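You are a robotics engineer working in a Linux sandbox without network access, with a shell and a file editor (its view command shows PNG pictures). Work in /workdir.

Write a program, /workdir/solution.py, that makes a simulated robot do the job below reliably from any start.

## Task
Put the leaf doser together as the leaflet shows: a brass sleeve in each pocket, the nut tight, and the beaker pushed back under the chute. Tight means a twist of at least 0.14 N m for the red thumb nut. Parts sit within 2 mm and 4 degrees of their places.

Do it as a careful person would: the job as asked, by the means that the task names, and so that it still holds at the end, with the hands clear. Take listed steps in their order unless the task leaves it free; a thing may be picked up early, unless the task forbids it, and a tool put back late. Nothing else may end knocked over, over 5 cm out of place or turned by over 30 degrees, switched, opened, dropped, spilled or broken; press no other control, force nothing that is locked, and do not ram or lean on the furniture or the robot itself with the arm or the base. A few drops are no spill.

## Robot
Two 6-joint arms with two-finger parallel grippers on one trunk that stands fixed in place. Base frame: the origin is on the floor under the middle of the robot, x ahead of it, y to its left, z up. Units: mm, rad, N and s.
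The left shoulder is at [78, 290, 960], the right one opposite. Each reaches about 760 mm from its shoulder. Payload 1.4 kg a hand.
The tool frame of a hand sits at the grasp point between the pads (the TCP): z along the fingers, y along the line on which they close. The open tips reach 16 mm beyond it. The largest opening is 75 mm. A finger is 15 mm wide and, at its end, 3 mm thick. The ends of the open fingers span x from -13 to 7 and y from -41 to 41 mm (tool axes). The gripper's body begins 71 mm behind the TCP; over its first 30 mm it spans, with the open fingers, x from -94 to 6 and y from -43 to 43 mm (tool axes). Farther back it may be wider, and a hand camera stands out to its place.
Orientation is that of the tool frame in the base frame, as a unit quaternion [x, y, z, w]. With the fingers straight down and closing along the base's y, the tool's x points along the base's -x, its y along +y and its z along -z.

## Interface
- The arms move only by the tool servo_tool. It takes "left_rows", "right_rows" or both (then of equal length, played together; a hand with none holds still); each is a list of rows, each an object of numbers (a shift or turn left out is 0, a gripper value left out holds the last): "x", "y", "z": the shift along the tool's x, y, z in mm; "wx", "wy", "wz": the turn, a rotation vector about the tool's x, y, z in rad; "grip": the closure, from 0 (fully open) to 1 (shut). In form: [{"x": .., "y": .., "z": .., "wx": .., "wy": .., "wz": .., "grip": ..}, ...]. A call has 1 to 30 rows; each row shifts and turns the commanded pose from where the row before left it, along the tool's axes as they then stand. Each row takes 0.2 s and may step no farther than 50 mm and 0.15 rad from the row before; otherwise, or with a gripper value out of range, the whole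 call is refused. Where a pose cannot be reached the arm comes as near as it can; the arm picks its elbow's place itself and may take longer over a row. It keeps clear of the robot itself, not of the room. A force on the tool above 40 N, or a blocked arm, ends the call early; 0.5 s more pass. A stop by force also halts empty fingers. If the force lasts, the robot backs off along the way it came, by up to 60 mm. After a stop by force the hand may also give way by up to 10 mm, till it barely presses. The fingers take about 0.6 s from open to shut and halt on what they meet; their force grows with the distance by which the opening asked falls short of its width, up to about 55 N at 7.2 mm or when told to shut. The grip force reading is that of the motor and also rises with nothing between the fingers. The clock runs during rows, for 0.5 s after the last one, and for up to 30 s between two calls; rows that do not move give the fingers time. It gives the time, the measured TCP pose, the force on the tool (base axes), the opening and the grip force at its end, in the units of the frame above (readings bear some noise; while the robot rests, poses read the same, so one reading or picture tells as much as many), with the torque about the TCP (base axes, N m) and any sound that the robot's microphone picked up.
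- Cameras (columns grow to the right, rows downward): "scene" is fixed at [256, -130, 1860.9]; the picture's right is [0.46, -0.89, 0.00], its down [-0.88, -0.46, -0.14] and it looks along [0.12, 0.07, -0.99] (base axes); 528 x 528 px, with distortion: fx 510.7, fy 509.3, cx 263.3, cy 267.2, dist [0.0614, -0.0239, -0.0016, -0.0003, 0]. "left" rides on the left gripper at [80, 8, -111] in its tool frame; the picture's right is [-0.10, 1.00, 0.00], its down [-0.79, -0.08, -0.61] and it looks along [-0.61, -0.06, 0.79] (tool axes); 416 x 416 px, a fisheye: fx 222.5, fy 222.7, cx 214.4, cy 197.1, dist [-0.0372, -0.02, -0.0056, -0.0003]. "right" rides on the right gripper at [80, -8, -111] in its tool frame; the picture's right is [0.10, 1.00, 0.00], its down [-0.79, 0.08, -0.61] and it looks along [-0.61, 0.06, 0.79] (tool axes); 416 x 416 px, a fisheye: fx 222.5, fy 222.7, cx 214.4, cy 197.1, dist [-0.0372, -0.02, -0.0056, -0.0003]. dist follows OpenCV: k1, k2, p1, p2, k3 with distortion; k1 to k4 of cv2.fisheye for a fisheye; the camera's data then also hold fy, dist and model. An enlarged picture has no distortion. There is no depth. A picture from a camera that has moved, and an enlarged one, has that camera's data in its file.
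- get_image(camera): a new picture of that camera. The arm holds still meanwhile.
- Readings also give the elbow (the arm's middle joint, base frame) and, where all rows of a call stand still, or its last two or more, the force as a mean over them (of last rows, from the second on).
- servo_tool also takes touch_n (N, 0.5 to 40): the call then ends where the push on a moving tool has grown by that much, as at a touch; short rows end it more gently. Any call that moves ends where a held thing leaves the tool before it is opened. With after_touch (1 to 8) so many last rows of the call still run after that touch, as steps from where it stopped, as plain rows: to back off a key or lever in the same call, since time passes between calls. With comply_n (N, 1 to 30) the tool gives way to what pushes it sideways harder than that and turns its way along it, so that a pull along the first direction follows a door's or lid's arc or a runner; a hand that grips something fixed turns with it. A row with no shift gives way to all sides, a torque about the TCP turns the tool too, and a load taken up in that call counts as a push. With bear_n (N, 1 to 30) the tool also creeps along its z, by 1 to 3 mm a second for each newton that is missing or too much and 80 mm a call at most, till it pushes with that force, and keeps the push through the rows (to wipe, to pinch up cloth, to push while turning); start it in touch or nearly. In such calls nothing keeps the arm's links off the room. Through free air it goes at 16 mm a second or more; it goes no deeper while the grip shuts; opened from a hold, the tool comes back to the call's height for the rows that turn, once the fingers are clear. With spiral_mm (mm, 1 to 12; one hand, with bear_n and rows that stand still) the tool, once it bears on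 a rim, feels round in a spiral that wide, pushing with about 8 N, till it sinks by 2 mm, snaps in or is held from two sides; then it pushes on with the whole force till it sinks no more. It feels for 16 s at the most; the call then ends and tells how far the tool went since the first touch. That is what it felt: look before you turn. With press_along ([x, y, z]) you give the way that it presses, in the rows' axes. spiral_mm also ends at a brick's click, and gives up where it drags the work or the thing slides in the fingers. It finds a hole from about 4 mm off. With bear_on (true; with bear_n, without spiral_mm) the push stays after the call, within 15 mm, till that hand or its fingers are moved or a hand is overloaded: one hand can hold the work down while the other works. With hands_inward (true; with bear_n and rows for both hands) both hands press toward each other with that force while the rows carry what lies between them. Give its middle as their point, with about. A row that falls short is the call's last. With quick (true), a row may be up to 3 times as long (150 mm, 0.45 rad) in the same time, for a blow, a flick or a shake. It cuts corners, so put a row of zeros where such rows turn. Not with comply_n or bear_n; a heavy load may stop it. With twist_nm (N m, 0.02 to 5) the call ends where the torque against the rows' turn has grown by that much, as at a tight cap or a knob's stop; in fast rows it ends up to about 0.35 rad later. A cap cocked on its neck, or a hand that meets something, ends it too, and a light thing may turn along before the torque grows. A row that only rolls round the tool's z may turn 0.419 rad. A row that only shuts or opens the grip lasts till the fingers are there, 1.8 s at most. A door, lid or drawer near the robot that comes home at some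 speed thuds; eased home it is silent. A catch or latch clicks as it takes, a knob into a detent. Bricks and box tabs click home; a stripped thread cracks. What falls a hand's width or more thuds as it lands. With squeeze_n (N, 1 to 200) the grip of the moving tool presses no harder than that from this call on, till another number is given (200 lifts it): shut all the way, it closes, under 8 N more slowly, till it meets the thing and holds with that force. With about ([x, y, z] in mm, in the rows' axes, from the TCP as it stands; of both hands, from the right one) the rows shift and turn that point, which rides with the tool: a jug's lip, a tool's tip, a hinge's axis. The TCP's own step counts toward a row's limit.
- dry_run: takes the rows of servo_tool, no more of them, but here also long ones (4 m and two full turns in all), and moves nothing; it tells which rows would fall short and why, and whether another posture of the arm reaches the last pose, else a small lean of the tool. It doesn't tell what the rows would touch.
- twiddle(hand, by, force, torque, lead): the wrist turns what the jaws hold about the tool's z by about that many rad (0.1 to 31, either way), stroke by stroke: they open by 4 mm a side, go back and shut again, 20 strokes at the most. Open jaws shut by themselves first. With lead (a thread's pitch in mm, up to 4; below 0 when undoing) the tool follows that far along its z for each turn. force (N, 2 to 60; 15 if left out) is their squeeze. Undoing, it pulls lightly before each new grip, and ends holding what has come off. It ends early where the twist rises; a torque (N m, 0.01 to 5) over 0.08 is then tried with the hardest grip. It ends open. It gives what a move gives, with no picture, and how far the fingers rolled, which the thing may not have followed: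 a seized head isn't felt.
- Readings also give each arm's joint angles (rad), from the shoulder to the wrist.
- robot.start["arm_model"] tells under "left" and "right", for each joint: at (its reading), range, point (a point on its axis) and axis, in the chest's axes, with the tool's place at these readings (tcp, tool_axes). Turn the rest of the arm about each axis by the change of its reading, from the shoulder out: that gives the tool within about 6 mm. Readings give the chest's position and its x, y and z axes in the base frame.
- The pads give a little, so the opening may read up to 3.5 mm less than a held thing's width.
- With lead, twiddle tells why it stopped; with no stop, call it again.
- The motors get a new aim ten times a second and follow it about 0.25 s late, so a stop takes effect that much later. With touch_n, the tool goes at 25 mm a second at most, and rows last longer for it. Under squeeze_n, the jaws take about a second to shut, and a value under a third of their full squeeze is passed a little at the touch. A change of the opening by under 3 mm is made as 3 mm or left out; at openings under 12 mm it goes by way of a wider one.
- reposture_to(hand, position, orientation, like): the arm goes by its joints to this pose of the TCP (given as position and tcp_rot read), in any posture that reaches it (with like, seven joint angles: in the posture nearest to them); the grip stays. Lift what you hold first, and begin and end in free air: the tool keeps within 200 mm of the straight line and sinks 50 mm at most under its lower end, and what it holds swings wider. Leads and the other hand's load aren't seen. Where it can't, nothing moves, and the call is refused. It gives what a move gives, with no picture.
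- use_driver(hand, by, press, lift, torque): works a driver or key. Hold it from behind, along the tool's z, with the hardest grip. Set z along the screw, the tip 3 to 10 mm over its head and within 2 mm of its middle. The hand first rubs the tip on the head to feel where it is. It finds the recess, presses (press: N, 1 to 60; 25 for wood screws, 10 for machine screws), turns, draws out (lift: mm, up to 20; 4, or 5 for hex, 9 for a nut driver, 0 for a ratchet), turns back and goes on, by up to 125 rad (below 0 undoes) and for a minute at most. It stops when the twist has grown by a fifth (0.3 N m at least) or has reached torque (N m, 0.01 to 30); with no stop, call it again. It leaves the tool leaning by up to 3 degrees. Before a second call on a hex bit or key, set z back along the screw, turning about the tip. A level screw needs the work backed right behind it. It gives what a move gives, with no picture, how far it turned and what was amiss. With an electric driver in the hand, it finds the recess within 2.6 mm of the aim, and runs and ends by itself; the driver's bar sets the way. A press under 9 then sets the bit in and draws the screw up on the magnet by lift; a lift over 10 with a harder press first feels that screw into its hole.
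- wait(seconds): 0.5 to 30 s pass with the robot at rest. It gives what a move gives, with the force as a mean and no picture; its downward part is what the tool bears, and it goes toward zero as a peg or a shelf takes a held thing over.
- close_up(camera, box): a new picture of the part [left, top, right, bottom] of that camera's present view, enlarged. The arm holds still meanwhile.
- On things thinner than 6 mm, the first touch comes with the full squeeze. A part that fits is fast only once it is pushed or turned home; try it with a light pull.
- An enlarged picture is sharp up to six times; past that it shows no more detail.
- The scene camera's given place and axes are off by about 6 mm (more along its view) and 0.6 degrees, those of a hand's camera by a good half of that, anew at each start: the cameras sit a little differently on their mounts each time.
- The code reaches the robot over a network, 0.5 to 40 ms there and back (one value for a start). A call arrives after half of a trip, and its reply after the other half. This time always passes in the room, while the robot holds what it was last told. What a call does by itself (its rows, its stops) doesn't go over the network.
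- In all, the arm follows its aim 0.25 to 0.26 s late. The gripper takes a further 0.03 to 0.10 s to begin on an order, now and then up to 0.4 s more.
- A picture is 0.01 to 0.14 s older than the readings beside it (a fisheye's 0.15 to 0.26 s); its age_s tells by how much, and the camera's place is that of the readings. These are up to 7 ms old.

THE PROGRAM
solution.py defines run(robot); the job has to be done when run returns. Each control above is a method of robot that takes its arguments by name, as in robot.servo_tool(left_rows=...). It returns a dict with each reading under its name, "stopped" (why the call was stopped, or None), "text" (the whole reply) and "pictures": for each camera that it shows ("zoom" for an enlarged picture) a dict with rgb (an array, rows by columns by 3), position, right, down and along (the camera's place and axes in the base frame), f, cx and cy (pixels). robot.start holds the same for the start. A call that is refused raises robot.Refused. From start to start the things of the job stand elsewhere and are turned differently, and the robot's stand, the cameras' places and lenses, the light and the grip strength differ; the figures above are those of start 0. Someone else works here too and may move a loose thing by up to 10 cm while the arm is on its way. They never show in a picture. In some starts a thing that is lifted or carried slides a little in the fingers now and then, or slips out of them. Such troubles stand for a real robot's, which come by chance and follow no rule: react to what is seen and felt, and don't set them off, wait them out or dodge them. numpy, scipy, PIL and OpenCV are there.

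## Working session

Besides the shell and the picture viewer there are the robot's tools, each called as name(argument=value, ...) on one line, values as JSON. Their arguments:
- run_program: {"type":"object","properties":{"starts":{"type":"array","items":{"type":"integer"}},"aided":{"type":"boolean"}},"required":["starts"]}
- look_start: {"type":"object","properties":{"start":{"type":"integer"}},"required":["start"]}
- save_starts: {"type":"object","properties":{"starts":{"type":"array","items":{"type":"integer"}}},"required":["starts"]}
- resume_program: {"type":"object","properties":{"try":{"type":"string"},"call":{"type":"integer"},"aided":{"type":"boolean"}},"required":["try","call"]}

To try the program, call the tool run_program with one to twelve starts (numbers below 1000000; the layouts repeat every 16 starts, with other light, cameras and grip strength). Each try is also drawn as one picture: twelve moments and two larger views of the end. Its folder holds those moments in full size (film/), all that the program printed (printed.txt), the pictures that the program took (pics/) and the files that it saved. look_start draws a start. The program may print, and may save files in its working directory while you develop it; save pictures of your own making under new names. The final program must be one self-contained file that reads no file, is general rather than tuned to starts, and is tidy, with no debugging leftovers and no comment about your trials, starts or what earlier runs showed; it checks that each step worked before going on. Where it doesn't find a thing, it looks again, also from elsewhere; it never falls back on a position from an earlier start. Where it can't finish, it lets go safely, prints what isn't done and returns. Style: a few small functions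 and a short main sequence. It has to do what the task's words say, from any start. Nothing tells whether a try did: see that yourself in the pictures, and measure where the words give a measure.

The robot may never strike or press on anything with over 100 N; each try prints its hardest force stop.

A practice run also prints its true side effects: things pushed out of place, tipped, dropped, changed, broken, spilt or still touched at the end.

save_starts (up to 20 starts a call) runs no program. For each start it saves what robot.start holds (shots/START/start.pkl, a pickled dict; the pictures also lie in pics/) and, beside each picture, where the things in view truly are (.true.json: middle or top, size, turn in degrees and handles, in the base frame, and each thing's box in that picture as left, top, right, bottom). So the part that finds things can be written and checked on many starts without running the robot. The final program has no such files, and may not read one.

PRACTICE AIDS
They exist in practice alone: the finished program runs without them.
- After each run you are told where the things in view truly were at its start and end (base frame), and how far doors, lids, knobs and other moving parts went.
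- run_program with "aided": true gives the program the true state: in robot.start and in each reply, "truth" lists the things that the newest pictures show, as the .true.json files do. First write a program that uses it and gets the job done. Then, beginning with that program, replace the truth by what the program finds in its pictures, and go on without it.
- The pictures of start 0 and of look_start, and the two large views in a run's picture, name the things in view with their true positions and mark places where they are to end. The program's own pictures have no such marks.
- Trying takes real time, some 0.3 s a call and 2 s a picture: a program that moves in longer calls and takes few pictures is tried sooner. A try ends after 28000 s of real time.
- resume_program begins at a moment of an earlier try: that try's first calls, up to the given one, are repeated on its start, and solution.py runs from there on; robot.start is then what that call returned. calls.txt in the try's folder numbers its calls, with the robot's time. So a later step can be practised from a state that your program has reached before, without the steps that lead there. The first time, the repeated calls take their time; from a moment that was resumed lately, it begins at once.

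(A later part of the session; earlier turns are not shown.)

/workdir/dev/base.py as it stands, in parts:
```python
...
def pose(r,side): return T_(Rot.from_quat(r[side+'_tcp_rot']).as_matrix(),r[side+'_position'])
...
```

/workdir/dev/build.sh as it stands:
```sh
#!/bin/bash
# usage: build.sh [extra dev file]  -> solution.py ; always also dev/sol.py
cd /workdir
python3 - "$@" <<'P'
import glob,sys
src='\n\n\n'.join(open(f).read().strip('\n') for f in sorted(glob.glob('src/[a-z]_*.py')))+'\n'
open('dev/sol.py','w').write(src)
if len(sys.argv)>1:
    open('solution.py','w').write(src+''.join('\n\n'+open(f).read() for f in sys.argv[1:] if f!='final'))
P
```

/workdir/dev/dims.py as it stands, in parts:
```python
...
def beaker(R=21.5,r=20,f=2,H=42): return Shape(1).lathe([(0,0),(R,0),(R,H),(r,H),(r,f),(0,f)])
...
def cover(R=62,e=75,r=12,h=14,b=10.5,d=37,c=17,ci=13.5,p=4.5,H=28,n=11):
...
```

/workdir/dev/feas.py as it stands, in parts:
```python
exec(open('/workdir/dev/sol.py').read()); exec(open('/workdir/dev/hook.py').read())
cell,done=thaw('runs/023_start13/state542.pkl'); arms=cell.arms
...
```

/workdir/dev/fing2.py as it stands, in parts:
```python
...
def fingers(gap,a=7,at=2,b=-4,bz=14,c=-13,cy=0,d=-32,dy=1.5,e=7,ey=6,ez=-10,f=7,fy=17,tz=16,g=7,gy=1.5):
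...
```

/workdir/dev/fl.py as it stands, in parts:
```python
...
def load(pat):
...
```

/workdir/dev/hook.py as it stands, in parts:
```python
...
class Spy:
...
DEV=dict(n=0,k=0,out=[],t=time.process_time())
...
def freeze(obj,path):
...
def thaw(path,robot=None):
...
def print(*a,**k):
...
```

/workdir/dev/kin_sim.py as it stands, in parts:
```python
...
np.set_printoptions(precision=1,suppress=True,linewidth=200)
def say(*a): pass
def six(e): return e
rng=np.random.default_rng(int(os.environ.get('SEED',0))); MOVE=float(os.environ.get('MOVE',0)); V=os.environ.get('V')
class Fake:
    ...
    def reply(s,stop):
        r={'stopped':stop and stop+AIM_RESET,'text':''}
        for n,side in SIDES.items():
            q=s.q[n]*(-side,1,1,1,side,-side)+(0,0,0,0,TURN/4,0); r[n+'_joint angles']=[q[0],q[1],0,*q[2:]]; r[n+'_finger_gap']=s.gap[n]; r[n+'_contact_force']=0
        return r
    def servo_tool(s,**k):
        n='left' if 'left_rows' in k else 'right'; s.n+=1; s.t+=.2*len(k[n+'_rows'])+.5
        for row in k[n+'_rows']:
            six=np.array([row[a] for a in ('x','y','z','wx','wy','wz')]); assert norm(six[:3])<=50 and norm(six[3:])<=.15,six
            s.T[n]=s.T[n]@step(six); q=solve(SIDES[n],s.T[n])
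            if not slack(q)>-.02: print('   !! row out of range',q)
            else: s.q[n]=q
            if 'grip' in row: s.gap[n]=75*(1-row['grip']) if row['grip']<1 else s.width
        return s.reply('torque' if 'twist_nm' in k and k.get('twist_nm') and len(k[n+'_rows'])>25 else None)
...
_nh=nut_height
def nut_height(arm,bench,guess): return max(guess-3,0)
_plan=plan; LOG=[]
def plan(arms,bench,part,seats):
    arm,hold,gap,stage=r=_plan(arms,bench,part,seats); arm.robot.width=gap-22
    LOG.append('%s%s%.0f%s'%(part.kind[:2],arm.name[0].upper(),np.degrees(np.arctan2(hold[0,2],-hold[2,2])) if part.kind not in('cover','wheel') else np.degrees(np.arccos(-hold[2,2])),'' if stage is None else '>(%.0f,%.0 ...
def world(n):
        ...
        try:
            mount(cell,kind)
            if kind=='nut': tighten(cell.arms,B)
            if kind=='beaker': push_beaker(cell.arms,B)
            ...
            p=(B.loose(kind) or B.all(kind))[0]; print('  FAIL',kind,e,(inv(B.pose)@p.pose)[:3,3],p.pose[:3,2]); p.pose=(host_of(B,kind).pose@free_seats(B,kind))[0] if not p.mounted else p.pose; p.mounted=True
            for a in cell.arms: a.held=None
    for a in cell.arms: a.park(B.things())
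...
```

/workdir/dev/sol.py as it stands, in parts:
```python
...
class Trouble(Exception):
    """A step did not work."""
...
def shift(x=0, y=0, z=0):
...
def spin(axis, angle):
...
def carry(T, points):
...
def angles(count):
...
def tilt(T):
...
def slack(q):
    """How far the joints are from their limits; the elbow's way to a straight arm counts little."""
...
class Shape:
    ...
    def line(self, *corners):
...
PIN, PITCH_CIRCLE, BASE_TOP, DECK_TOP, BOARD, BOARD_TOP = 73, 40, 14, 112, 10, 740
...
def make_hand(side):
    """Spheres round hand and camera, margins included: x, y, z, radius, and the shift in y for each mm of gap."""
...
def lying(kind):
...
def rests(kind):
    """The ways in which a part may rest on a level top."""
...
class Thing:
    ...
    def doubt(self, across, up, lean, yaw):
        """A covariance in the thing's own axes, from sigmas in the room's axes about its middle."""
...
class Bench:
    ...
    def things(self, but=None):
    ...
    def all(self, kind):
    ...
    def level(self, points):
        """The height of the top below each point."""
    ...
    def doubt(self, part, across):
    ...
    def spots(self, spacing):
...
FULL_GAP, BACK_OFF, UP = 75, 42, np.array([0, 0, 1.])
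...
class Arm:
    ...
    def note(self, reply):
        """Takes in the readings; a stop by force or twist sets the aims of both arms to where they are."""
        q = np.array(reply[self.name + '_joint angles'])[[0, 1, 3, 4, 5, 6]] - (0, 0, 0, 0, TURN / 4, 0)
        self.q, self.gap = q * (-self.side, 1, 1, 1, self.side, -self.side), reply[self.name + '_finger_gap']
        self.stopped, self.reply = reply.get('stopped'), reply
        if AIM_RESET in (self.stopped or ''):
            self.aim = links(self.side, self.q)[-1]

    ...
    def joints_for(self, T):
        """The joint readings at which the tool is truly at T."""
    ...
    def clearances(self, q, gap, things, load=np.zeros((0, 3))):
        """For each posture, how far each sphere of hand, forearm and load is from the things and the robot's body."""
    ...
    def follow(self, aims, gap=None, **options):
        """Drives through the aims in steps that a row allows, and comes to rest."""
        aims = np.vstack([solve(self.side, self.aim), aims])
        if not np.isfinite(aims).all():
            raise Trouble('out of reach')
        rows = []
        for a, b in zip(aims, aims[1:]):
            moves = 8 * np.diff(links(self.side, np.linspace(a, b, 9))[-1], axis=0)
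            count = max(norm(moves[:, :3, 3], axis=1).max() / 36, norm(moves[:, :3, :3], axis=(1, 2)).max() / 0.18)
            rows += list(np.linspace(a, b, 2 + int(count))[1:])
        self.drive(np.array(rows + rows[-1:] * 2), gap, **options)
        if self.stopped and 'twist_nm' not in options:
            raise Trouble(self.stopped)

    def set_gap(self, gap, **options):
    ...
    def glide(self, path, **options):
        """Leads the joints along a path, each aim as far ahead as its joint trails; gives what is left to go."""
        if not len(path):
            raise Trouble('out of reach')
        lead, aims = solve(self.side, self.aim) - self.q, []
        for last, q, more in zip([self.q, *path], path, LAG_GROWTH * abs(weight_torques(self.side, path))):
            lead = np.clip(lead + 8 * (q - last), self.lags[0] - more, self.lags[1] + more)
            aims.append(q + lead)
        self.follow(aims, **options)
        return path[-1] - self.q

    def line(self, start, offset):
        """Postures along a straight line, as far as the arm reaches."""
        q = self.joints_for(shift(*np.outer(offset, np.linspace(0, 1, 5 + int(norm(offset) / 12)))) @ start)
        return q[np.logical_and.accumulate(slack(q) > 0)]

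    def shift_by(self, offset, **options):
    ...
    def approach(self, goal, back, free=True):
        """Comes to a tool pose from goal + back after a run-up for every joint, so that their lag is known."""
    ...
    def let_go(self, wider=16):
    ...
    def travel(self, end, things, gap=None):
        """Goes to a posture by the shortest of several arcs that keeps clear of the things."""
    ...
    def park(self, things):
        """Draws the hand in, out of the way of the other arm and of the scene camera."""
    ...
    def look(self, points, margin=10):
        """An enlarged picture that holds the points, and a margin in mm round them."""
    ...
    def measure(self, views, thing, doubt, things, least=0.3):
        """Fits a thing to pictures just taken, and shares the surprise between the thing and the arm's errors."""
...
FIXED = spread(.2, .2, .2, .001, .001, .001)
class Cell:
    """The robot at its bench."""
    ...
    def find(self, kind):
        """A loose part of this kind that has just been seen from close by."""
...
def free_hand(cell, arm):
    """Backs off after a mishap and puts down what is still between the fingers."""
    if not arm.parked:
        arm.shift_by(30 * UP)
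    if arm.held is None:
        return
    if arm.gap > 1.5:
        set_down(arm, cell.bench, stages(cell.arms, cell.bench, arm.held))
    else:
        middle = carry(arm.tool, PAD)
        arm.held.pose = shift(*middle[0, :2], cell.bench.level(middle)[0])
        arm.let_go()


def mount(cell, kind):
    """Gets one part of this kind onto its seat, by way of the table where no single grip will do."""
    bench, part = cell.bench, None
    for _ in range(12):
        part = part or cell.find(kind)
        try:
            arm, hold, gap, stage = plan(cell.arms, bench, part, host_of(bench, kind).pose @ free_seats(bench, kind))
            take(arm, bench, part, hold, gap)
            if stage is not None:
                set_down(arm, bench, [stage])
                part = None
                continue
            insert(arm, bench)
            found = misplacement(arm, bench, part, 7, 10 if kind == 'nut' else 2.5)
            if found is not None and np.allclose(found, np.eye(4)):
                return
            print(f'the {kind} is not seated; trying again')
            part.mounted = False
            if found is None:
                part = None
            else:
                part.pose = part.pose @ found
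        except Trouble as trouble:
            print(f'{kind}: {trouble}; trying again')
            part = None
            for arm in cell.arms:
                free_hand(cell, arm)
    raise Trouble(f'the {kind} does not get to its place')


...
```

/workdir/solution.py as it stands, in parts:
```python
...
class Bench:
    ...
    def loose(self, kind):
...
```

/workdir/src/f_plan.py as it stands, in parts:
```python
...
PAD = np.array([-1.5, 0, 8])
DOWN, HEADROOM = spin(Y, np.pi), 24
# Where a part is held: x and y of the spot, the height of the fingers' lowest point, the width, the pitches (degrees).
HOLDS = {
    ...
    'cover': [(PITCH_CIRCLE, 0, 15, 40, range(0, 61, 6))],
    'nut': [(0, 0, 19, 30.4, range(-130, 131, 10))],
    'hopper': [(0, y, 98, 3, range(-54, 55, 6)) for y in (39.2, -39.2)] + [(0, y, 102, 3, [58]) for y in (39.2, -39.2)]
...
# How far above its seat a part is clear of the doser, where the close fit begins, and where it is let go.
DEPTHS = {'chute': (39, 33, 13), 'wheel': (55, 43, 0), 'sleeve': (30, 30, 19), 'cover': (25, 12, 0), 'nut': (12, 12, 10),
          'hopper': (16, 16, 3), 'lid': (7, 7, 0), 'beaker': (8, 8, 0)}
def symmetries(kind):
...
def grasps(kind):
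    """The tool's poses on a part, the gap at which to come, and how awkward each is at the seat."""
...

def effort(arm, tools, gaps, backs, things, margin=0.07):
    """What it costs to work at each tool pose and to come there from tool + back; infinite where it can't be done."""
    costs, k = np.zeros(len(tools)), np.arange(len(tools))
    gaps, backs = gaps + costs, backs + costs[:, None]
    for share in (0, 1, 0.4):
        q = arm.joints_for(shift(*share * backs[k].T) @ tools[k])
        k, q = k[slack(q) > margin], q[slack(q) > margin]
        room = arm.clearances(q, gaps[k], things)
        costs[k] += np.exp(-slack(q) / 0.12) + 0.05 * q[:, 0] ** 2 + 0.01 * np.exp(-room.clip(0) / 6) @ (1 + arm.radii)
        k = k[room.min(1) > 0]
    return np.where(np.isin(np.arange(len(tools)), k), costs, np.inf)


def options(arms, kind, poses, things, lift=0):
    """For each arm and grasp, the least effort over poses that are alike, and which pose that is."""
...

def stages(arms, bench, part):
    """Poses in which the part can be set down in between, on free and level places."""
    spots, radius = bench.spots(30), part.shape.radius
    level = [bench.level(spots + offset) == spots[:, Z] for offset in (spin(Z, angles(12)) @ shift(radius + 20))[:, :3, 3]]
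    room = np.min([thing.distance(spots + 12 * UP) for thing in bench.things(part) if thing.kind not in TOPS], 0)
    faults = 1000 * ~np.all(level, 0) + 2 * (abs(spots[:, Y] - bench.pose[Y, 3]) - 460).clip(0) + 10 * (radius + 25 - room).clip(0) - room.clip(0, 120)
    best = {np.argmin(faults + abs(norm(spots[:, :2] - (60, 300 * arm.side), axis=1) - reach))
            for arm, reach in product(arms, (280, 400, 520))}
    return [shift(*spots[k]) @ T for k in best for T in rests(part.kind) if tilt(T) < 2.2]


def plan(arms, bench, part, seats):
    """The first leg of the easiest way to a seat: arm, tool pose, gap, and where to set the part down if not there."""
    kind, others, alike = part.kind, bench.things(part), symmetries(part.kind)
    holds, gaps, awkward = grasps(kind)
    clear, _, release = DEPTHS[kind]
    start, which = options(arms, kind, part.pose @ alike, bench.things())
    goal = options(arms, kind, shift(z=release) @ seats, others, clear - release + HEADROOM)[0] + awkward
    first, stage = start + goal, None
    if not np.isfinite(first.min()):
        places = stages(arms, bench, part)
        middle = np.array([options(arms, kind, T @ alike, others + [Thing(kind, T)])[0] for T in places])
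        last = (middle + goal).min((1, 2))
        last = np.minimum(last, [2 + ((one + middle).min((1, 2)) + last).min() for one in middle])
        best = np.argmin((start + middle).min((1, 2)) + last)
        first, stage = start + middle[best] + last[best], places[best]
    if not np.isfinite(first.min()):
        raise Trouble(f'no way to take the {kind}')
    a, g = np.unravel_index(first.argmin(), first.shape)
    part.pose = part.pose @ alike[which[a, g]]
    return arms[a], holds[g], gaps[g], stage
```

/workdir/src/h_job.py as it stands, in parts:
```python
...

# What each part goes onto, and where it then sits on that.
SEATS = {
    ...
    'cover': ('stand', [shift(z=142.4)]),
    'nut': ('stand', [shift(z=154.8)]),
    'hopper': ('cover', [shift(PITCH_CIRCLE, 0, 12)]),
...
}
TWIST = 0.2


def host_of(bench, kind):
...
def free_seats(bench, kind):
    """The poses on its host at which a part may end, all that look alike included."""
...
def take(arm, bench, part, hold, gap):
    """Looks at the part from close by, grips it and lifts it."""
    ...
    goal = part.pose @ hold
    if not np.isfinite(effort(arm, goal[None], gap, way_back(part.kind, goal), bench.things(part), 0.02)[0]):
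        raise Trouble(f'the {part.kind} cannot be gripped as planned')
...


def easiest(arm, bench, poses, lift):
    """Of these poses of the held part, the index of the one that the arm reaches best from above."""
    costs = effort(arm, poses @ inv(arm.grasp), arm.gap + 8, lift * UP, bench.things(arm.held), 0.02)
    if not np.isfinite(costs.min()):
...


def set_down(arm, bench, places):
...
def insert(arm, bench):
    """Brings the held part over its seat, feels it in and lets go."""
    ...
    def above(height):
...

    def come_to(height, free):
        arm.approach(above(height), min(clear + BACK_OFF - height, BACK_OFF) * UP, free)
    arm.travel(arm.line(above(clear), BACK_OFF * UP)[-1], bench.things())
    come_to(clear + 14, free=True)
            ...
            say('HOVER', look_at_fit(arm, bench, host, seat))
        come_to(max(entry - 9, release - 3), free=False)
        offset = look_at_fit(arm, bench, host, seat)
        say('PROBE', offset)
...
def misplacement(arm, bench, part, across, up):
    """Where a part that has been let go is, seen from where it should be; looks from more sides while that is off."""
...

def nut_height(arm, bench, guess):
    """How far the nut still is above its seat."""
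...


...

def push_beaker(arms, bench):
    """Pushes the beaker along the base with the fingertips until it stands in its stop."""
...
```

```bash
cd /workdir; export OMP_NUM_THREADS=1; cat > /tmp/e.py <<'E'
import sys; sys.path.insert(0,'dev'); from ed import sub
# ---- planner
sub('f',"""    'nut': [(0, 0, 19, 30.4, range(-130, 131, 10))],""","""    'nut': [(0, 0, 19, 30.4, range(-130, 131, 10)), (-6, 0, -9, 30, range(128, 145, 2))],""")
sub('f',"""'nut': (12, 12, 10),""","""'nut': (5, 5, 3),""")
sub('f',"""DOWN, HEADROOM = spin(Y, np.pi), 24
""","""DOWN, HEADROOM, CRAMPED = spin(Y, np.pi), 24, 20
""")
sub('f',"""def effort(arm, tools, gaps, backs, things, margin=0.07):""","""def effort(arm, tools, gaps, backs, things, leeway=0):""")
sub('f',"""        k, q = k[slack(q) > margin], q[slack(q) > margin]
        room = arm.clearances(q, gaps[k], things)
        costs[k] += np.exp(-slack(q) / 0.12) + 0.05 * q[:, 0] ** 2 + 0.01 * np.exp(-room.clip(0) / 6) @ (1 + arm.radii)
        k = k[room.min(1) > 0]
""","""        k, q = k[slack(q) > 0.03 - leeway / 100], q[slack(q) > 0.03 - leeway / 100]
        room = arm.clearances(q, gaps[k], things)
        costs[k] += np.exp(-slack(q) / 0.12) + CRAMPED * (slack(q) < 0.07) + 0.05 * q[:, 0] ** 2
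        costs[k] += 0.01 * np.exp(-room.clip(0) / 6) @ (1 + arm.radii)
        k = k[room.min(1) > -leeway]
""")
s=open('src/f_plan.py').read(); s=s[:s.index('def plan(')]
s=s.replace('''def stages(''','''def at_rest(arms, part, pose, things):
    return options(arms, part.kind, pose @ symmetries(part.kind), things + [Thing(part.kind, pose)])


def in_the_way(arms, bench, part):
    """The loose neighbour without which the part could be gripped."""
    for other in sorted(bench.parts, key=lambda other: norm(other.middle - part.middle))[1:5]:
        rest = [thing for thing in bench.things(part) if thing is not other]
        if not other.mounted and np.isfinite(at_rest(arms, part, part.pose, rest)[0].min()):
            return other
    raise Trouble(f'no way to grip the {part.kind}')


def stages(''')
s+='''def plan(arms, bench, wanted, seats):
    """The first leg of the easiest way to a seat: what to take, with which arm, tool pose and gap, and where to set it
    down if not there."""
    free = np.isfinite(at_rest(arms, wanted, wanted.pose, bench.things(wanted))[0].min())
    part = wanted if free else in_the_way(arms, bench, wanted)
    kind, others, (clear, _, release) = part.kind, bench.things(part), DEPTHS[part.kind]
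    holds, gaps, awkward = grasps(kind)
    start, which = at_rest(arms, part, part.pose, others)
    goal = options(arms, kind, shift(z=release) @ seats, others, clear - release + HEADROOM)[0] if free else np.inf
    first, stage = start + goal + awkward, None
    if first.min() > 2 * CRAMPED:
        places = stages(arms, bench, part)
        middle = np.array([at_rest(arms, part, T, others)[0] for T in places])
        last = (middle + goal + awkward).min((1, 2)) if free else 1e5 / norm(places[:, :3, 3] - wanted.middle, axis=1) ** 2
        last = np.minimum(last, [2 + ((one + middle).min((1, 2)) + last).min() for one in middle])
        best = np.argmin((start + middle).min((1, 2)) + last)
        if (start + middle[best]).min() + last[best] + CRAMPED / 2 < first.min():
            first, stage = start + middle[best], places[best]
    if not np.isfinite(first.min()):
        raise Trouble(f'no way to take the {kind}')
    a, g = np.unravel_index(first.argmin(), first.shape)
    part.pose = part.pose @ symmetries(kind)[which[a, g]]
    return part, arms[a], holds[g], gaps[g], stage
'''
s=s.replace("    return [shift(*spots[k]) @ T for k in best for T in rests(part.kind) if tilt(T) < 2.2]","    return np.array([shift(*spots[k]) @ T for k in best for T in rests(part.kind) if tilt(T) < 2.2])")
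open('src/f_plan.py','w').write(s)
# ---- arm
sub('e',"""        if self.stopped and 'twist_nm' not in options:
""","""        if self.stopped:
""")
sub('e',"""        if not len(path):
            raise Trouble('out of reach')
        lead,""","""        lead,""")
sub('e',"""        return q[np.logical_and.accumulate(slack(q) > 0)]
""","""        if slack(q[0]) < -0.02:
            raise Trouble('out of reach')
        return q[np.logical_and.accumulate(slack(q) > min(0, slack(q[0]) - 1e-6))]
""")
sub('e',"a stop by force or twist sets","a stop by force sets")
# ---- job
sub('h',"""    'nut': ('stand', [shift(z=154.8)]),""","""    'nut': ('stand', [shift(z=NUT_SEAT + 7.3)]),""")
sub('h',"""# What each part goes onto,""","""NUT_SEAT, STROKE = 154.8, 1.22
# What each part goes onto,""")
sub('h',"""TWIST = 0.2
""","")
sub('h',"bench.things(part), 0.02)[0]","bench.things(part), 2)[0]")
sub('h',"bench.things(arm.held), 0.02)","bench.things(arm.held), 2)")
sub('h',"""    def come_to(height, free):
        arm.approach(above(height), min(clear + BACK_OFF - height, BACK_OFF) * UP, free)
""","""    def come_to(height, free, aside=(0, 0)):
        arm.approach(shift(*aside) @ above(height), min(clear + BACK_OFF - height, BACK_OFF) * UP, free)
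""")
sub('h',"""        come_to(max(entry - 9, release - 3), free=False)
""","""        aside = 0.7 * np.sqrt(max(attempt - 1, 0)) * spin(Z, 2.4 * attempt)[:2, X]
        come_to(max(entry - 9, release - 3), False, aside)
""")
s=open('src/h_job.py').read()
a,b=s.index('def nut_height('),s.index('def push_beaker(')
s=s[:a]+'''def nut_height(arm, bench, nut):
    """Measures how far the nut still is above its seat."""
    (cover,) = bench.all('cover')
    views = [arm.look(np.vstack([cover.points, nut.points]), 5)]
    arm.measure(views, Thing('cover', cover.pose), FIXED, bench.things(cover))
    if not arm.measure(views, nut, nut.doubt(.3, 2, .01, .01), bench.things(), 0.25):
        raise Trouble('the nut is not on its stud')
    height = nut.pose[Z, 3] - BOARD_TOP - NUT_SEAT
    nut.pose = bench.pose @ shift(z=NUT_SEAT + height)
    return height


def twist(arm, axis, squeeze):
    """Grips the nut, turns it by one stroke or till the fingers slip, and lets go; gives the torque against the turn."""
    try:
        arm.set_gap(0, squeeze_n=squeeze)
        arm.glide(arm.joints_for(axis @ spin(Z, np.linspace(0, -STROKE, 16)[1:]) @ inv(axis) @ arm.tool))
        return arm.reply[arm.name + '_torque'][Z]
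    finally:
        arm.set_gap(46)


def tighten(arms, bench):
    """Turns the nut down and then, with a firmer grip each time, until it has twice resisted more than it must."""
    (nut,), holds, yaws = bench.all('nut'), grasps('nut')[0], -angles(36)
    tools = (bench.pose @ shift(z=NUT_SEAT - 3.5) @ spin(Z, yaws) @ holds[:, None]).reshape(-1, 4, 4)
    costs = np.array([effort(arm, tools, 46, 14 * UP, bench.things(nut)) for arm in arms]).reshape(2, -1, 36)
    a, g, k = np.unravel_index(sum(np.roll(costs, -i, 2) for i in range(8)).argmin(), costs.shape)
    arm, free, seated = arms[a], [0.05], []

    def way_back():
        return shift(z=-3.5) @ nut.pose @ spin(Z, yaws[k] - np.linspace(STROKE, 0, 10)) @ holds[g]
    nut.pose = bench.pose @ shift(z=nut.pose[Z, 3] - BOARD_TOP)
    arm.travel(arm.line(way_back()[-1], 30 * UP)[-1], bench.things(), 46)
    height = nut_height(arm, bench, nut)
    arm.approach(way_back()[-1], 30 * UP, free=False)
    for count in range(60):
        with suppress(Trouble):
            (seated if height < 0.4 else free).append(twist(arm, bench.pose, 30 + 10 * len(seated)))
        path = arm.joints_for(way_back())
        arm.glide(path[norm(path - arm.q, axis=1).argmin():], gap=46)
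        if count % 4 == 0 or height < 1.7:
            height = nut_height(arm, bench, nut)
        say('NUT', count, '%.2f' % height, free[-1], seated, carry(inv(nut.pose) @ arm.tool, PAD)[0])
        if np.sum(seated - np.median(free) > (0.2 if len(seated) < 8 else 0.14)) >= 2 and height < 0.4:
            return arm.shift_by(BACK_OFF * UP)
    raise Trouble('the nut does not get tight')


'''+s[b:]
s=s.replace('''    def way_back():
        return shift(z=-3.5)''','''    def unwinding():
        return shift(z=-3.5)''').replace('way_back()','unwinding()')
open('src/h_job.py','w').write(s)
E
python3 /tmp/e.py; cat > src/i_main.py <<'E'
def free_hand(cell, arm):
    """Backs off after a mishap and puts down what is still between the fingers."""
    with suppress(Trouble):
        if not arm.parked:
            arm.shift_by(30 * UP)
    if arm.held and arm.gap > 1.5:
        set_down(arm, cell.bench, stages(cell.arms, cell.bench, arm.held))
    elif arm.held:
        middle = carry(arm.tool, PAD)
        arm.held.pose = shift(*middle[0, :2], cell.bench.level(middle)[0])
        arm.let_go()


def mount(cell, kind):
    """Gets one part of this kind onto its seat, by way of the table where no single grip will do."""
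    bench, part = cell.bench, None
    for _ in range(6):
        seats = host_of(bench, kind).pose @ free_seats(bench, kind)
        part, arm, hold, gap, stage = plan(cell.arms, bench, part or cell.find(kind), seats)
        take(arm, bench, part, hold, gap)
        if stage is not None:
            set_down(arm, bench, [stage])
            part = None
            continue
        insert(arm, bench)
        found = misplacement(arm, bench, part, 7, 2.5)
        if found is not None and np.allclose(found, np.eye(4)):
            return
        print(f'the {kind} is not seated')
        part.mounted = False
        if found is None:
            part = None
        else:
            part.pose = part.pose @ found
    raise Trouble(f'the {kind} does not get to its place')


def persist(cell, action):
    """Does a step; after a mishap it frees the hands and tries again."""
    for attempt in range(10):
        try:
            for arm in cell.arms if attempt else ():
                free_hand(cell, arm)
            return action()
        except Trouble as trouble:
            print(trouble)
    raise Trouble('tried too often')


def steps(cell):
    """The leaflet's steps, by name."""
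    def put(kind):
        return f'put the {kind} in place', lambda: mount(cell, kind)
    return [('find the bench', cell.get_ready), *map(put, ['chute', 'wheel', *['sleeve'] * 5, 'cover', 'nut']),
            ('tighten the nut', lambda: tighten(cell.arms, cell.bench)), *map(put, ['hopper', 'lid', 'beaker']),
            ('push the beaker back', lambda: push_beaker(cell.arms, cell.bench))]


def run(robot):
    cell = Cell(robot)
    left = steps(cell)
    with suppress(Trouble, robot.Refused):
        while left:
            persist(cell, left[0][1])
            left.pop(0)
    for arm in cell.arms if cell.bench else ():
        with suppress(Trouble, robot.Refused):
            free_hand(cell, arm)
            arm.park(cell.bench.things())
    print('not done: ' + '; '.join(name for name, _ in left) if left else 'the doser is put together')
E
cat > dev/x_job.py <<'E'
def run(robot):
    robot=Spy(robot); cfg=eval(open('/workdir/dev/cfg.txt').read())
    try:
        if robot.start.get('time_s',1)>0:
            DEV['n']=robot.n=cfg['call']; folder='/workdir/runs/'+cfg['run']
            robot.start=pickle.load(open(folder+'/start.pkl','rb')); cell,done=thaw(folder+'/state%d.pkl'%cfg['call'],robot)
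            for arm in cell.arms: arm.hand=make_hand(arm.side)
        else: cell,done=Cell(robot),0
        pickle.dump(robot.start,open('start.pkl','wb'))
        for name,action in steps(cell)[done:cfg['until']]:
            freeze((cell,done),'state%d.pkl'%robot.n); say('=====',name,done,'%.0f'%time.process_time()); done+=1
            persist(cell,action)
        freeze((cell,done),'state%d.pkl'%robot.n)
        for arm in cell.arms: free_hand(cell,arm); arm.park(cell.bench.things())
        print('DONE')
    finally:
        pickle.dump(robot.log,open('log.pkl','wb'))
E
python3 - <<'E'
import re
s=open('dev/hook.py').read()
s=s.replace("arm,hold,gap,stage=r=_plan(arms,bench,part,seats)\n    say('plan',arm.name","part,arm,hold,gap,stage=r=_plan(arms,bench,part,seats)\n    say('plan',part.kind,arm.name")
open('dev/hook.py','w').write(s)
s=open('dev/kin_sim.py').read()
s=s.replace("arm,hold,gap,stage=r=_plan","part,arm,hold,gap,stage=r=_plan")
s=s.replace("r[n+'_contact_force']=0","r[n+'_contact_force']=0; r[n+'_torque']=[0,0,.5 if getattr(s,'sq',0)>30 else 0]")
s=s.replace("s.n+=1; s.t+=","s.sq=k.get('squeeze_n',getattr(s,'sq',0)); s.n+=1; s.t+=")
s=s.replace("def nut_height(arm,bench,guess): return max(guess-3,0)","def nut_height(arm,bench,nut):\n    h=max(nut.pose[2,3]-740-NUT_SEAT-3,0); nut.pose=bench.pose@shift(z=NUT_SEAT+h); return h")
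s=s.replace("        else:\n            Ps=","        elif t['tilt']>85: P=shift(*c[:2],B.level(c)[0])@spin(Z,yaw)@lying(kind)\n        else:\n            Ps=")
s=s.replace("            mount(cell,kind)\n","            persist(cell,lambda:mount(cell,kind))\n").replace("for a in cell.arms: a.held=None","for a in cell.arms: a.held=None")
s=s.replace("def say(*a): pass","def say(*a): pass\n_persist=persist\ndef persist(cell,action): return action()")
open('dev/kin_sim.py','w').write(s)
E
dev/build.sh; (timeout 560 python3 dev/kin_sim.py 10 5 7 1 > /tmp/k1.txt 2>&1 & timeout 560 python3 dev/kin_sim.py 12 9 11 2 > /tmp/k2.txt 2>&1; wait); cat /tmp/k1.txt /tmp/k2.txt | cut -c1-330
```

```text
10 calls 218 cpu 79 chR50 whL60 slL50 slL60 slL60 slL60 slL40>(495,350,t0) slL60 coR54 hoR42>(599,252,t71) nuR138>(484,-531,t90) nuR70 hoR58 liR65 beR50
5 calls 194 cpu 53 chR50 whL54 slL50 slL50 slL50 slR-50 slL-50>(452,367,t90) slL60 coR48 nuR50 hoR54 liR55 beR50
7 calls 177 cpu 44 chR60 whL48 slL40 slL50 slL50 slL50 slR60 coR48 nuR-60 hoR48 liR55 beR50
1 calls 179 cpu 40 chL30 whL42 slL30 slL40 slL40 slL40 slL60 coR48 nuL40 hoR54 liR55 beR50
12 calls 181 cpu 40 chL-50 whL42 slL40 slL40 slL40 slL40 slL40 coR48 nuL50 hoR54 liR55 beR50
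9 calls 173 cpu 36 chL60 whL54 slL40 slL50 slL50 slL50 slL60 coR42 nuR40 hoR48 liR55 beR50
11 calls 186 cpu 38 chL40 whL42 slL40 slL40 slL40 slL60 slL-50 coR42 nuR50 hoR54 liL55 beR50
2 calls 189 cpu 40 chL30 whL36 slL30 slL30 slL40 slL40 slL60 coR48 nuL40 hoR54 liL55 beL50
```

```bash
cd /workdir; export OMP_NUM_THREADS=1; cat > /tmp/e.py <<'E'
import sys; sys.path.insert(0,'dev'); from ed import sub
sub('h',"""        if found is None:
            break
        if np.allclose""","""        if found is None:
            beaker.mounted = False
            break
        if np.allclose""")
sub('i',"""    def put(kind):
        return f'put the {kind} in place', lambda: mount(cell, kind)
""","""    def put(kind):
        return f'put the {kind} in place', lambda: mount(cell, kind)

    def push_back():
        if cell.bench.loose('beaker') or not cell.bench.all('beaker'):
            mount(cell, 'beaker')
        push_beaker(cell.arms, cell.bench)
""")
sub('i',"""*map(put, ['hopper', 'lid', 'beaker']),
            ('push the beaker back', lambda: push_beaker(cell.arms, cell.bench))]""","""*map(put, ['hopper', 'lid']),
            ('push the beaker back', push_back)]""")
E
python3 /tmp/e.py; dev/build.sh dev/hook.py dev/x_job.py; timeout 500 python3 dev/kin_sim.py 13 | cut -c1-300; python3 -m pyflakes solution.py 2>&1 | head
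```

```text
13 calls 171 cpu 33 chL40 whL48 slL40 slL40 slL40 slL50 slL50 coR42 nuR50 hoR54 liR55 beR50
python3.13: No module named pyflakes
```

run_program(starts=[58,53,49,57,50,55,60,59])

```text
start 58: the program crashed; ended at 1036 s after 393 calls; force stops 0; side effects: none; picture: runs/030_start58/film.png
truly, at the start (base frame, mm): copper chute middle [500.0, 113.0, 759.0], turned 172.0 degrees; dosing wheel middle [691.0, 175.0, 761.0], turned -51.0 degrees; brass dosing sleeve middle [511.0, 174.0, 755.0], turned 148.0 degrees; brass dosing sleeve middle [542.0, 224.0, 755.0], turned -7.0 degrees; brass dosing sleeve middle [618.0, 346.0, 745.0], turned 142.0 degrees; brass dosing sleeve middle [525.0, 356.0, 745.0], turned 64.0 degrees; brass dosing sleeve middle [549.0, 275.0, 755.0], turned -94.0 degrees; wheel cover middle [647.0, -232.0, 754.0], turned -98.0 degrees; steel hopper middle [665.0, -350.0, 797.0], turned -90.0 degrees; hopper lid middle [511.0, -403.0, 754.0], turned 68.0 degrees; catch beaker middle [521.0, -260.0, 761.0], turned -90.0 degrees; red thumb nut middle [764.0, -361.0, 745.0], turned -82.0 degrees
truly, at the end (base frame, mm): copper chute middle [577.0, -60.0, 832.0], turned 141.0 degrees; dosing wheel middle [618.0, -60.0, 873.0], turned -90.0 degrees; brass dosing sleeve middle [586.0, -37.0, 867.0], turned 100.0 degrees; brass dosing sleeve middle [658.0, -60.0, 867.0], turned -25.0 degrees; brass dosing sleeve middle [629.0, -99.0, 867.0], turned 124.0 degrees; brass dosing sleeve middle [630.0, -22.0, 867.0], turned 41.0 degrees; wheel cover middle [630.0, -61.0, 896.0], turned -90.0 degrees; steel hopper middle [665.0, -350.0, 797.0], turned -90.0 degrees; hopper lid middle [511.0, -403.0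, 754.0], turned 68.0 degrees; catch beaker middle [521.0, -260.0, 761.0], turned -90.0 degrees; red thumb nut middle [764.0, -361.0, 745.0], turned -82.0 degrees; doser stand middle [605.0, -60.0, 824.0], turned -90.0 degrees; doser board middle [615.0, -60.0, 745.0], turned -90.0 degrees; leaf doser leaflet middle [914.0, -195.0, 863.0], turned -81.0 degrees
stopped in row 8 (left hand): the held thing left the tool; the commanded pose is now the measured one
out of reach
no way to grip the nut
no way to grip the nut
no way to grip the nut
no way to grip the nut
no way to grip the nut
no way to grip the nut
no way to grip the nut
no way to grip the nut
no way to grip the nut
no way to grip the nut
Traceback (most recent call last):
  File "solution.py", line 1638, in run
    persist(cell,action)
    ~~~~~~~^^^^^^^^^^^^^
  File "solution.py", line 1515, in persist
    raise Trouble('tried too often')
<run_path>.Trouble: tried too often

start 53: the program crashed; ended at 515 s after 197 calls; force stops 0; side effects: none; picture: runs/030_start53/film.png
truly, at the start (base frame, mm): copper chute middle [490.0, 75.0, 759.0], turned -90.0 degrees; dosing wheel middle [600.0, 140.0, 761.0], turned -90.0 degrees; brass dosing sleeve middle [412.0, 76.0, 744.0], turned -93.0 degrees; brass dosing sleeve middle [461.0, 206.0, 755.0], turned 67.0 degrees; brass dosing sleeve middle [512.0, 248.0, 755.0], turned 111.0 degrees; brass dosing sleeve middle [571.0, 321.0, 745.0], turned 37.0 degrees; brass dosing sleeve middle [721.0, 270.0, 744.0], turned -84.0 degrees; wheel cover middle [597.0, -231.0, 754.0], turned -98.0 degrees; steel hopper middle [633.0, -399.0, 797.0], turned -5.0 degrees; hopper lid middle [478.0, -424.0, 753.0], turned 120.0 degrees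; catch beaker middle [434.0, -286.0, 758.0], turned 27.0 degrees; red thumb nut middle [475.0, -185.0, 756.0], turned -90.0 degrees
truly, at the end (base frame, mm): copper chute middle [528.0, -60.0, 832.0], turned -89.0 degrees; dosing wheel middle [568.0, -60.0, 873.0], turned -161.0 degrees; brass dosing sleeve middle [581.0, -97.0, 867.0], turned 93.0 degrees; brass dosing sleeve middle [536.0, -36.0, 867.0], turned 71.0 degrees; brass dosing sleeve middle [580.0, -22.0, 867.0], turned 87.0 degrees; brass dosing sleeve middle [536.0, -84.0, 867.0], turned 52.0 degrees; brass dosing sleeve middle [721.0, 270.0, 744.0], turned -84.0 degrees; wheel cover middle [597.0, -231.0, 754.0], turned -98.0 degrees; steel hopper middle [633.0, -399.0, 797.0], turned -5.0 degrees; hopper lid middle [478.0, -425.0, 753.0], turned 120.0 degrees; catch beaker middle [434.0, -286.0, 758.0], turned 27.0 degrees; red thumb nut middle [475.0, -185.0, 756.0], turned -90.0 degrees; doser stand middle [555.0, -60.0, 824.0], turned -90.0 degrees; doser board middle [565.0, -60.0, 745.0], turned -90.0 degrees
no way to grip the sleeve
no way to grip the sleeve
no way to grip the sleeve
no way to grip the sleeve
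no way to grip the sleeve
no way to grip the sleeve
no way to grip the sleeve
no way to grip the sleeve
no way to grip the sleeve
no way to grip the sleeve
Traceback (most recent call last):
  File "solution.py", line 1638, in run
    persist(cell,action)
    ~~~~~~~^^^^^^^^^^^^^
  File "solution.py", line 1515, in persist
    raise Trouble('tried too often')
<run_path>.Trouble: tried too often

start 49: the program ran to its end; ended at 1651 s after 584 calls; force stops 0; side effects: none; picture: runs/030_start49/film.png
truly, at the start (base frame, mm): copper chute middle [390.0, 175.0, 759.0], turned -90.0 degrees; dosing wheel middle [526.0, 259.0, 761.0], turned 164.0 degrees; brass dosing sleeve middle [311.0, 253.0, 744.0], turned -95.0 degrees; brass dosing sleeve middle [442.0, 446.0, 745.0], turned 89.0 degrees; brass dosing sleeve middle [569.0, 419.0, 745.0], turned -108.0 degrees; brass dosing sleeve middle [445.0, 382.0, 755.0], turned -27.0 degrees; brass dosing sleeve middle [504.0, 433.0, 745.0], turned 152.0 degrees; wheel cover middle [497.0, -132.0, 754.0], turned -98.0 degrees; steel hopper middle [478.0, -370.0, 765.0], turned 109.0 degrees; hopper lid middle [382.0, -326.0, 753.0], turned 100.0 degrees; catch beaker middle [330.0, -176.0, 757.0], turned 128.0 degrees; red thumb nut middle [375.0, -85.0, 756.0], turned -90.0 degrees; doser stand middle [455.0, 40.0, 824.0], turned -90.0 degrees; doser board middle [465.0, 40.0, 745.0], turned -90.0 degrees
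truly, at the end (base frame, mm): copper chute middle [432.0, 41.0, 832.0], turned -52.0 degrees; dosing wheel middle [471.0, 41.0, 873.0], turned 127.0 degrees; brass dosing sleeve middle [485.0, 3.0, 867.0], turned -118.0 degrees; brass dosing sleeve middle [440.0, 64.0, 867.0], turned 60.0 degrees; brass dosing sleeve middle [511.0, 41.0, 867.0], turned -133.0 degrees; brass dosing sleeve middle [484.0, 79.0, 867.0], turned -115.0 degrees; wheel cover middle [484.0, 42.0, 896.0], turned -91.0 degrees; steel hopper middle [512.0, 41.0, 952.0], turned -169.0 degrees; hopper lid middle [511.0, 41.0, 1017.0], turned -171.0 degrees; catch beaker middle [432.0, 41.0, 775.0], turned 38.0 degrees; red thumb nut middle [471.0, 41.0, 911.0], turned -81.0 degrees
the sleeve is not where it was
the sleeve cannot be gripped as planned
the sleeve is not where it was
the beaker does not go in
DONE

start 57: the program ran to its end; ended at 1293 s after 476 calls; force stops 0; side effects: none; picture: runs/030_start57/film.png
truly, at the start (base frame, mm): copper chute middle [356.0, 135.0, 744.0], turned -89.0 degrees; dosing wheel middle [616.0, 136.0, 761.0], turned 132.0 degrees; brass dosing sleeve middle [457.0, 146.0, 755.0], turned 141.0 degrees; brass dosing sleeve middle [577.0, 261.0, 755.0], turned -89.0 degrees; brass dosing sleeve middle [416.0, 296.0, 755.0], turned 164.0 degrees; brass dosing sleeve middle [542.0, 340.0, 744.0], turned 4.0 degrees; brass dosing sleeve middle [486.0, 322.0, 745.0], turned 63.0 degrees; wheel cover middle [547.0, -232.0, 754.0], turned -98.0 degrees; steel hopper middle [550.0, -383.0, 797.0], turned 14.0 degrees; hopper lid middle [441.0, -403.0, 754.0], turned -169.0 degrees; catch beaker middle [421.0, -260.0, 761.0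], turned -90.0 degrees; red thumb nut middle [425.0, -185.0, 756.0], turned -90.0 degrees; doser stand middle [505.0, -60.0, 824.0], turned -90.0 degrees; doser board middle [515.0, -60.0, 745.0], turned -90.0 degrees
truly, at the end (base frame, mm): copper chute middle [478.0, -59.0, 832.0], turned 96.0 degrees; dosing wheel middle [518.0, -59.0, 873.0], turned 126.0 degrees; brass dosing sleeve middle [531.0, -22.0, 867.0], turned 136.0 degrees; brass dosing sleeve middle [531.0, -98.0, 867.0], turned -111.0 degrees; brass dosing sleeve middle [486.0, -35.0, 867.0], turned 167.0 degrees; brass dosing sleeve middle [486.0, -83.0, 867.0], turned 88.0 degrees; wheel cover middle [531.0, -58.0, 896.0], turned -91.0 degrees; steel hopper middle [558.0, -59.0, 952.0], turned 65.0 degrees; hopper lid middle [558.0, -58.0, 1017.0], turned -159.0 degrees; catch beaker middle [479.0, -60.0, 775.0], turned -108.0 degrees; red thumb nut middle [518.0, -59.0, 911.0], turned -139.0 degrees
DONE

start 50: the program crashed; ended at 5089 s after 1271 calls; force stops 0; side effects: none; picture: runs/030_start50/film.png
truly, at the start (base frame, mm): copper chute middle [390.0, 225.0, 759.0], turned -90.0 degrees; dosing wheel middle [499.0, 262.0, 761.0], turned -73.0 degrees; brass dosing sleeve middle [377.0, 310.0, 755.0], turned 40.0 degrees; brass dosing sleeve middle [396.0, 396.0, 755.0], turned 35.0 degrees; brass dosing sleeve middle [603.0, 397.0, 745.0], turned 81.0 degrees; brass dosing sleeve middle [510.0, 474.0, 745.0], turned -165.0 degrees; brass dosing sleeve middle [434.0, 484.0, 744.0], turned 178.0 degrees; wheel cover middle [540.0, -109.0, 754.0], turned -114.0 degrees; steel hopper middle [533.0, -324.0, 762.0], turned 9.0 degrees; hopper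 lid middle [336.0, -261.0, 752.0], turned -132.0 degrees; catch beaker middle [334.0, -92.0, 758.0], turned 52.0 degrees; red thumb nut middle [408.0, -120.0, 756.0], turned -53.0 degrees; doser stand middle [455.0, 90.0, 824.0], turned -90.0 degrees; doser board middle [465.0, 90.0, 745.0], turned -90.0 degrees
truly, at the end (base frame, mm): copper chute middle [428.0, 89.0, 832.0], turned -59.0 degrees; dosing wheel middle [468.0, 90.0, 873.0], turned -89.0 degrees; brass dosing sleeve middle [435.0, 113.0, 867.0], turned -46.0 degrees; brass dosing sleeve middle [480.0, 128.0, 867.0], turned -63.0 degrees; brass dosing sleeve middle [508.0, 90.0, 867.0], turned 61.0 degrees; brass dosing sleeve middle [435.0, 66.0, 867.0], turned 112.0 degrees; brass dosing sleeve middle [481.0, 51.0, 867.0], turned 123.0 degrees; wheel cover middle [479.0, 90.0, 896.0], turned -91.0 degrees; steel hopper middle [511.0, 95.0, 953.0], turned 99.0 degrees; hopper lid middle [334.0, -261.0, 752.0], turned -133.0 degrees; catch beaker middle [333.0, -92.0, 757.0], turned 52.0 degrees; red thumb nut middle [467.0, 90.0, 911.0], turned -33.0 degrees
the arm fell short
the hopper is nowhere to be seen
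the hopper is nowhere to be seen
the hopper is nowhere to be seen
the hopper is nowhere to be seen
the hopper is nowhere to be seen
the hopper is nowhere to be seen
the hopper is nowhere to be seen
the hopper is nowhere to be seen
the hopper is nowhere to be seen
Traceback (most recent call last):
  File "solution.py", line 1638, in run
    persist(cell,action)
    ~~~~~~~^^^^^^^^^^^^^
  File "solution.py", line 1515, in persist
    raise Trouble('tried too often')
<run_path>.Trouble: tried too often

start 55: the program did not end by itself; ended at 14 s after 22 calls; force stops 0; side effects: none; picture: runs/030_start55/film.png
truly, at the start (base frame, mm): copper chute middle [350.0, 50.0, 744.0], turned 82.0 degrees; dosing wheel middle [550.0, 140.0, 761.0], turned -90.0 degrees; brass dosing sleeve middle [355.0, 161.0, 745.0], turned 86.0 degrees; brass dosing sleeve middle [431.0, 339.0, 745.0], turned -62.0 degrees; brass dosing sleeve middle [445.0, 221.0, 755.0], turned -135.0 degrees; brass dosing sleeve middle [522.0, 277.0, 755.0], turned -38.0 degrees; brass dosing sleeve middle [629.0, 241.0, 755.0], turned 156.0 degrees; wheel cover middle [595.0, -227.0, 754.0], turned 176.0 degrees; steel hopper middle [616.0, -377.0, 797.0], turned -61.0 degrees; hopper lid middle [410.0, -380.0, 754.0], turned -111.0 degrees; catch beaker middle [407.0, -276.0, 761.0], turned -31.0 degrees; red thumb nut middle [351.0, -154.0, 745.0], turned 86.0 degrees; doser stand middle [505.0, -60.0, 824.0], turned -90.0 degrees; doser board middle [515.0, -60.0, 745.0], turned -90.0 degrees
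truly, at the end (base frame, mm): copper chute middle [350.0, 50.0, 744.0], turned 82.0 degrees; dosing wheel middle [550.0, 140.0, 761.0], turned -90.0 degrees; brass dosing sleeve middle [355.0, 161.0, 745.0], turned 86.0 degrees; brass dosing sleeve middle [431.0, 339.0, 745.0], turned -62.0 degrees; brass dosing sleeve middle [445.0, 221.0, 755.0], turned -135.0 degrees; brass dosing sleeve middle [522.0, 277.0, 755.0], turned -38.0 degrees; brass dosing sleeve middle [629.0, 241.0, 755.0], turned 156.0 degrees; wheel cover middle [595.0, -227.0, 754.0], turned 176.0 degrees; steel hopper middle [616.0, -377.0, 797.0], turned -61.0 degrees; hopper lid middle [410.0, -380.0, 754.0], turned -111.0 degrees; catch beaker middle [407.0, -276.0, 761.0], turned -31.0 degrees; red thumb nut middle [351.0, -154.0, 745.0], turned 86.0 degrees

start 60: the program ran to its end; ended at 1578 s after 565 calls; force stops 0; side effects: none; picture: runs/030_start60/film.png
truly, at the start (base frame, mm): copper chute middle [352.0, 333.0, 744.0], turned 82.0 degrees; dosing wheel middle [550.0, 240.0, 761.0], turned -90.0 degrees; brass dosing sleeve middle [442.0, 230.0, 755.0], turned -76.0 degrees; brass dosing sleeve middle [481.0, 445.0, 745.0], turned -171.0 degrees; brass dosing sleeve middle [614.0, 429.0, 745.0], turned -44.0 degrees; brass dosing sleeve middle [538.0, 353.0, 755.0], turned 116.0 degrees; brass dosing sleeve middle [615.0, 344.0, 755.0], turned 119.0 degrees; wheel cover middle [547.0, -132.0, 754.0], turned -98.0 degrees; steel hopper middle [601.0, -374.0, 762.0], turned -103.0 degrees; hopper lid middle [390.0, -289.0, 754.0], turned 36.0 degrees; catch beaker middle [405.0, -150.0, 761.0], turned -122.0 degrees; red thumb nut middle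 [423.0, -70.0, 756.0], turned -15.0 degrees; doser stand middle [505.0, 40.0, 824.0], turned -90.0 degrees; doser board middle [515.0, 40.0, 745.0], turned -90.0 degrees
truly, at the end (base frame, mm): copper chute middle [477.0, 39.0, 832.0], turned -103.0 degrees; dosing wheel middle [518.0, 40.0, 873.0], turned -90.0 degrees; brass dosing sleeve middle [486.0, 63.0, 867.0], turned -72.0 degrees; brass dosing sleeve middle [530.0, 77.0, 867.0], turned 111.0 degrees; brass dosing sleeve middle [531.0, 2.0, 867.0], turned -113.0 degrees; brass dosing sleeve middle [486.0, 16.0, 867.0], turned 82.0 degrees; brass dosing sleeve middle [558.0, 40.0, 867.0], turned 99.0 degrees; wheel cover middle [530.0, 41.0, 896.0], turned -90.0 degrees; steel hopper middle [558.0, 41.0, 952.0], turned -57.0 degrees; hopper lid middle [558.0, 41.0, 1017.0], turned 54.0 degrees; catch beaker middle [478.0, 39.0, 775.0], turned 178.0 degrees; red thumb nut middle [517.0, 40.0, 911.0], turned -15.0 degrees
stopped in row 7 (left hand): the held thing left the tool; the commanded pose is now the measured one
the hopper is not in the fingers
the arm fell short
DONE

start 59: the program ran to its end; ended at 1302 s after 482 calls; force stops 0; side effects: none; picture: runs/030_start59/film.png
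truly, at the start (base frame, mm): copper chute middle [403.0, 160.0, 759.0], turned 18.0 degrees; dosing wheel middle [577.0, 225.0, 761.0], turned 70.0 degrees; brass dosing sleeve middle [430.0, 240.0, 755.0], turned -90.0 degrees; brass dosing sleeve middle [470.0, 293.0, 755.0], turned -87.0 degrees; brass dosing sleeve middle [454.0, 433.0, 744.0], turned 175.0 degrees; brass dosing sleeve middle [664.0, 416.0, 745.0], turned 125.0 degrees; brass dosing sleeve middle [508.0, 354.0, 755.0], turned 19.0 degrees; wheel cover middle [568.0, -131.0, 754.0], turned -8.0 degrees; steel hopper middle [689.0, -297.0, 762.0], turned -102.0 degrees; hopper lid middle [385.0, -254.0, 752.0], turned -116.0 degrees; catch beaker middle [421.0, -160.0, 761.0], turned -90.0 degrees; red thumb nut middle [524.0, -260.0, 756.0], turned 49.0 degrees; doser stand middle [504.0, 40.0, 824.0], turned -90.0 degrees; doser board middle [515.0, 40.0, 745.0], turned -90.0 degrees
truly, at the end (base frame, mm): copper chute middle [477.0, 40.0, 832.0], turned 46.0 degrees; dosing wheel middle [517.0, 40.0, 873.0], turned 55.0 degrees; brass dosing sleeve middle [485.0, 63.0, 867.0], turned -95.0 degrees; brass dosing sleeve middle [485.0, 16.0, 867.0], turned -118.0 degrees; brass dosing sleeve middle [530.0, 2.0, 867.0], turned 133.0 degrees; brass dosing sleeve middle [530.0, 78.0, 867.0], turned -29.0 degrees; wheel cover middle [529.0, 40.0, 896.0], turned -91.0 degrees; steel hopper middle [556.0, 40.0, 952.0], turned -44.0 degrees; hopper lid middle [556.0, 40.0, 1017.0], turned -26.0 degrees; catch beaker middle [478.0, 40.0, 775.0], turned -152.0 degrees; red thumb nut middle [517.0, 40.0, 911.0], turned 53.0 degrees
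no way to grip the sleeve
no way to grip the sleeve
DONE
```

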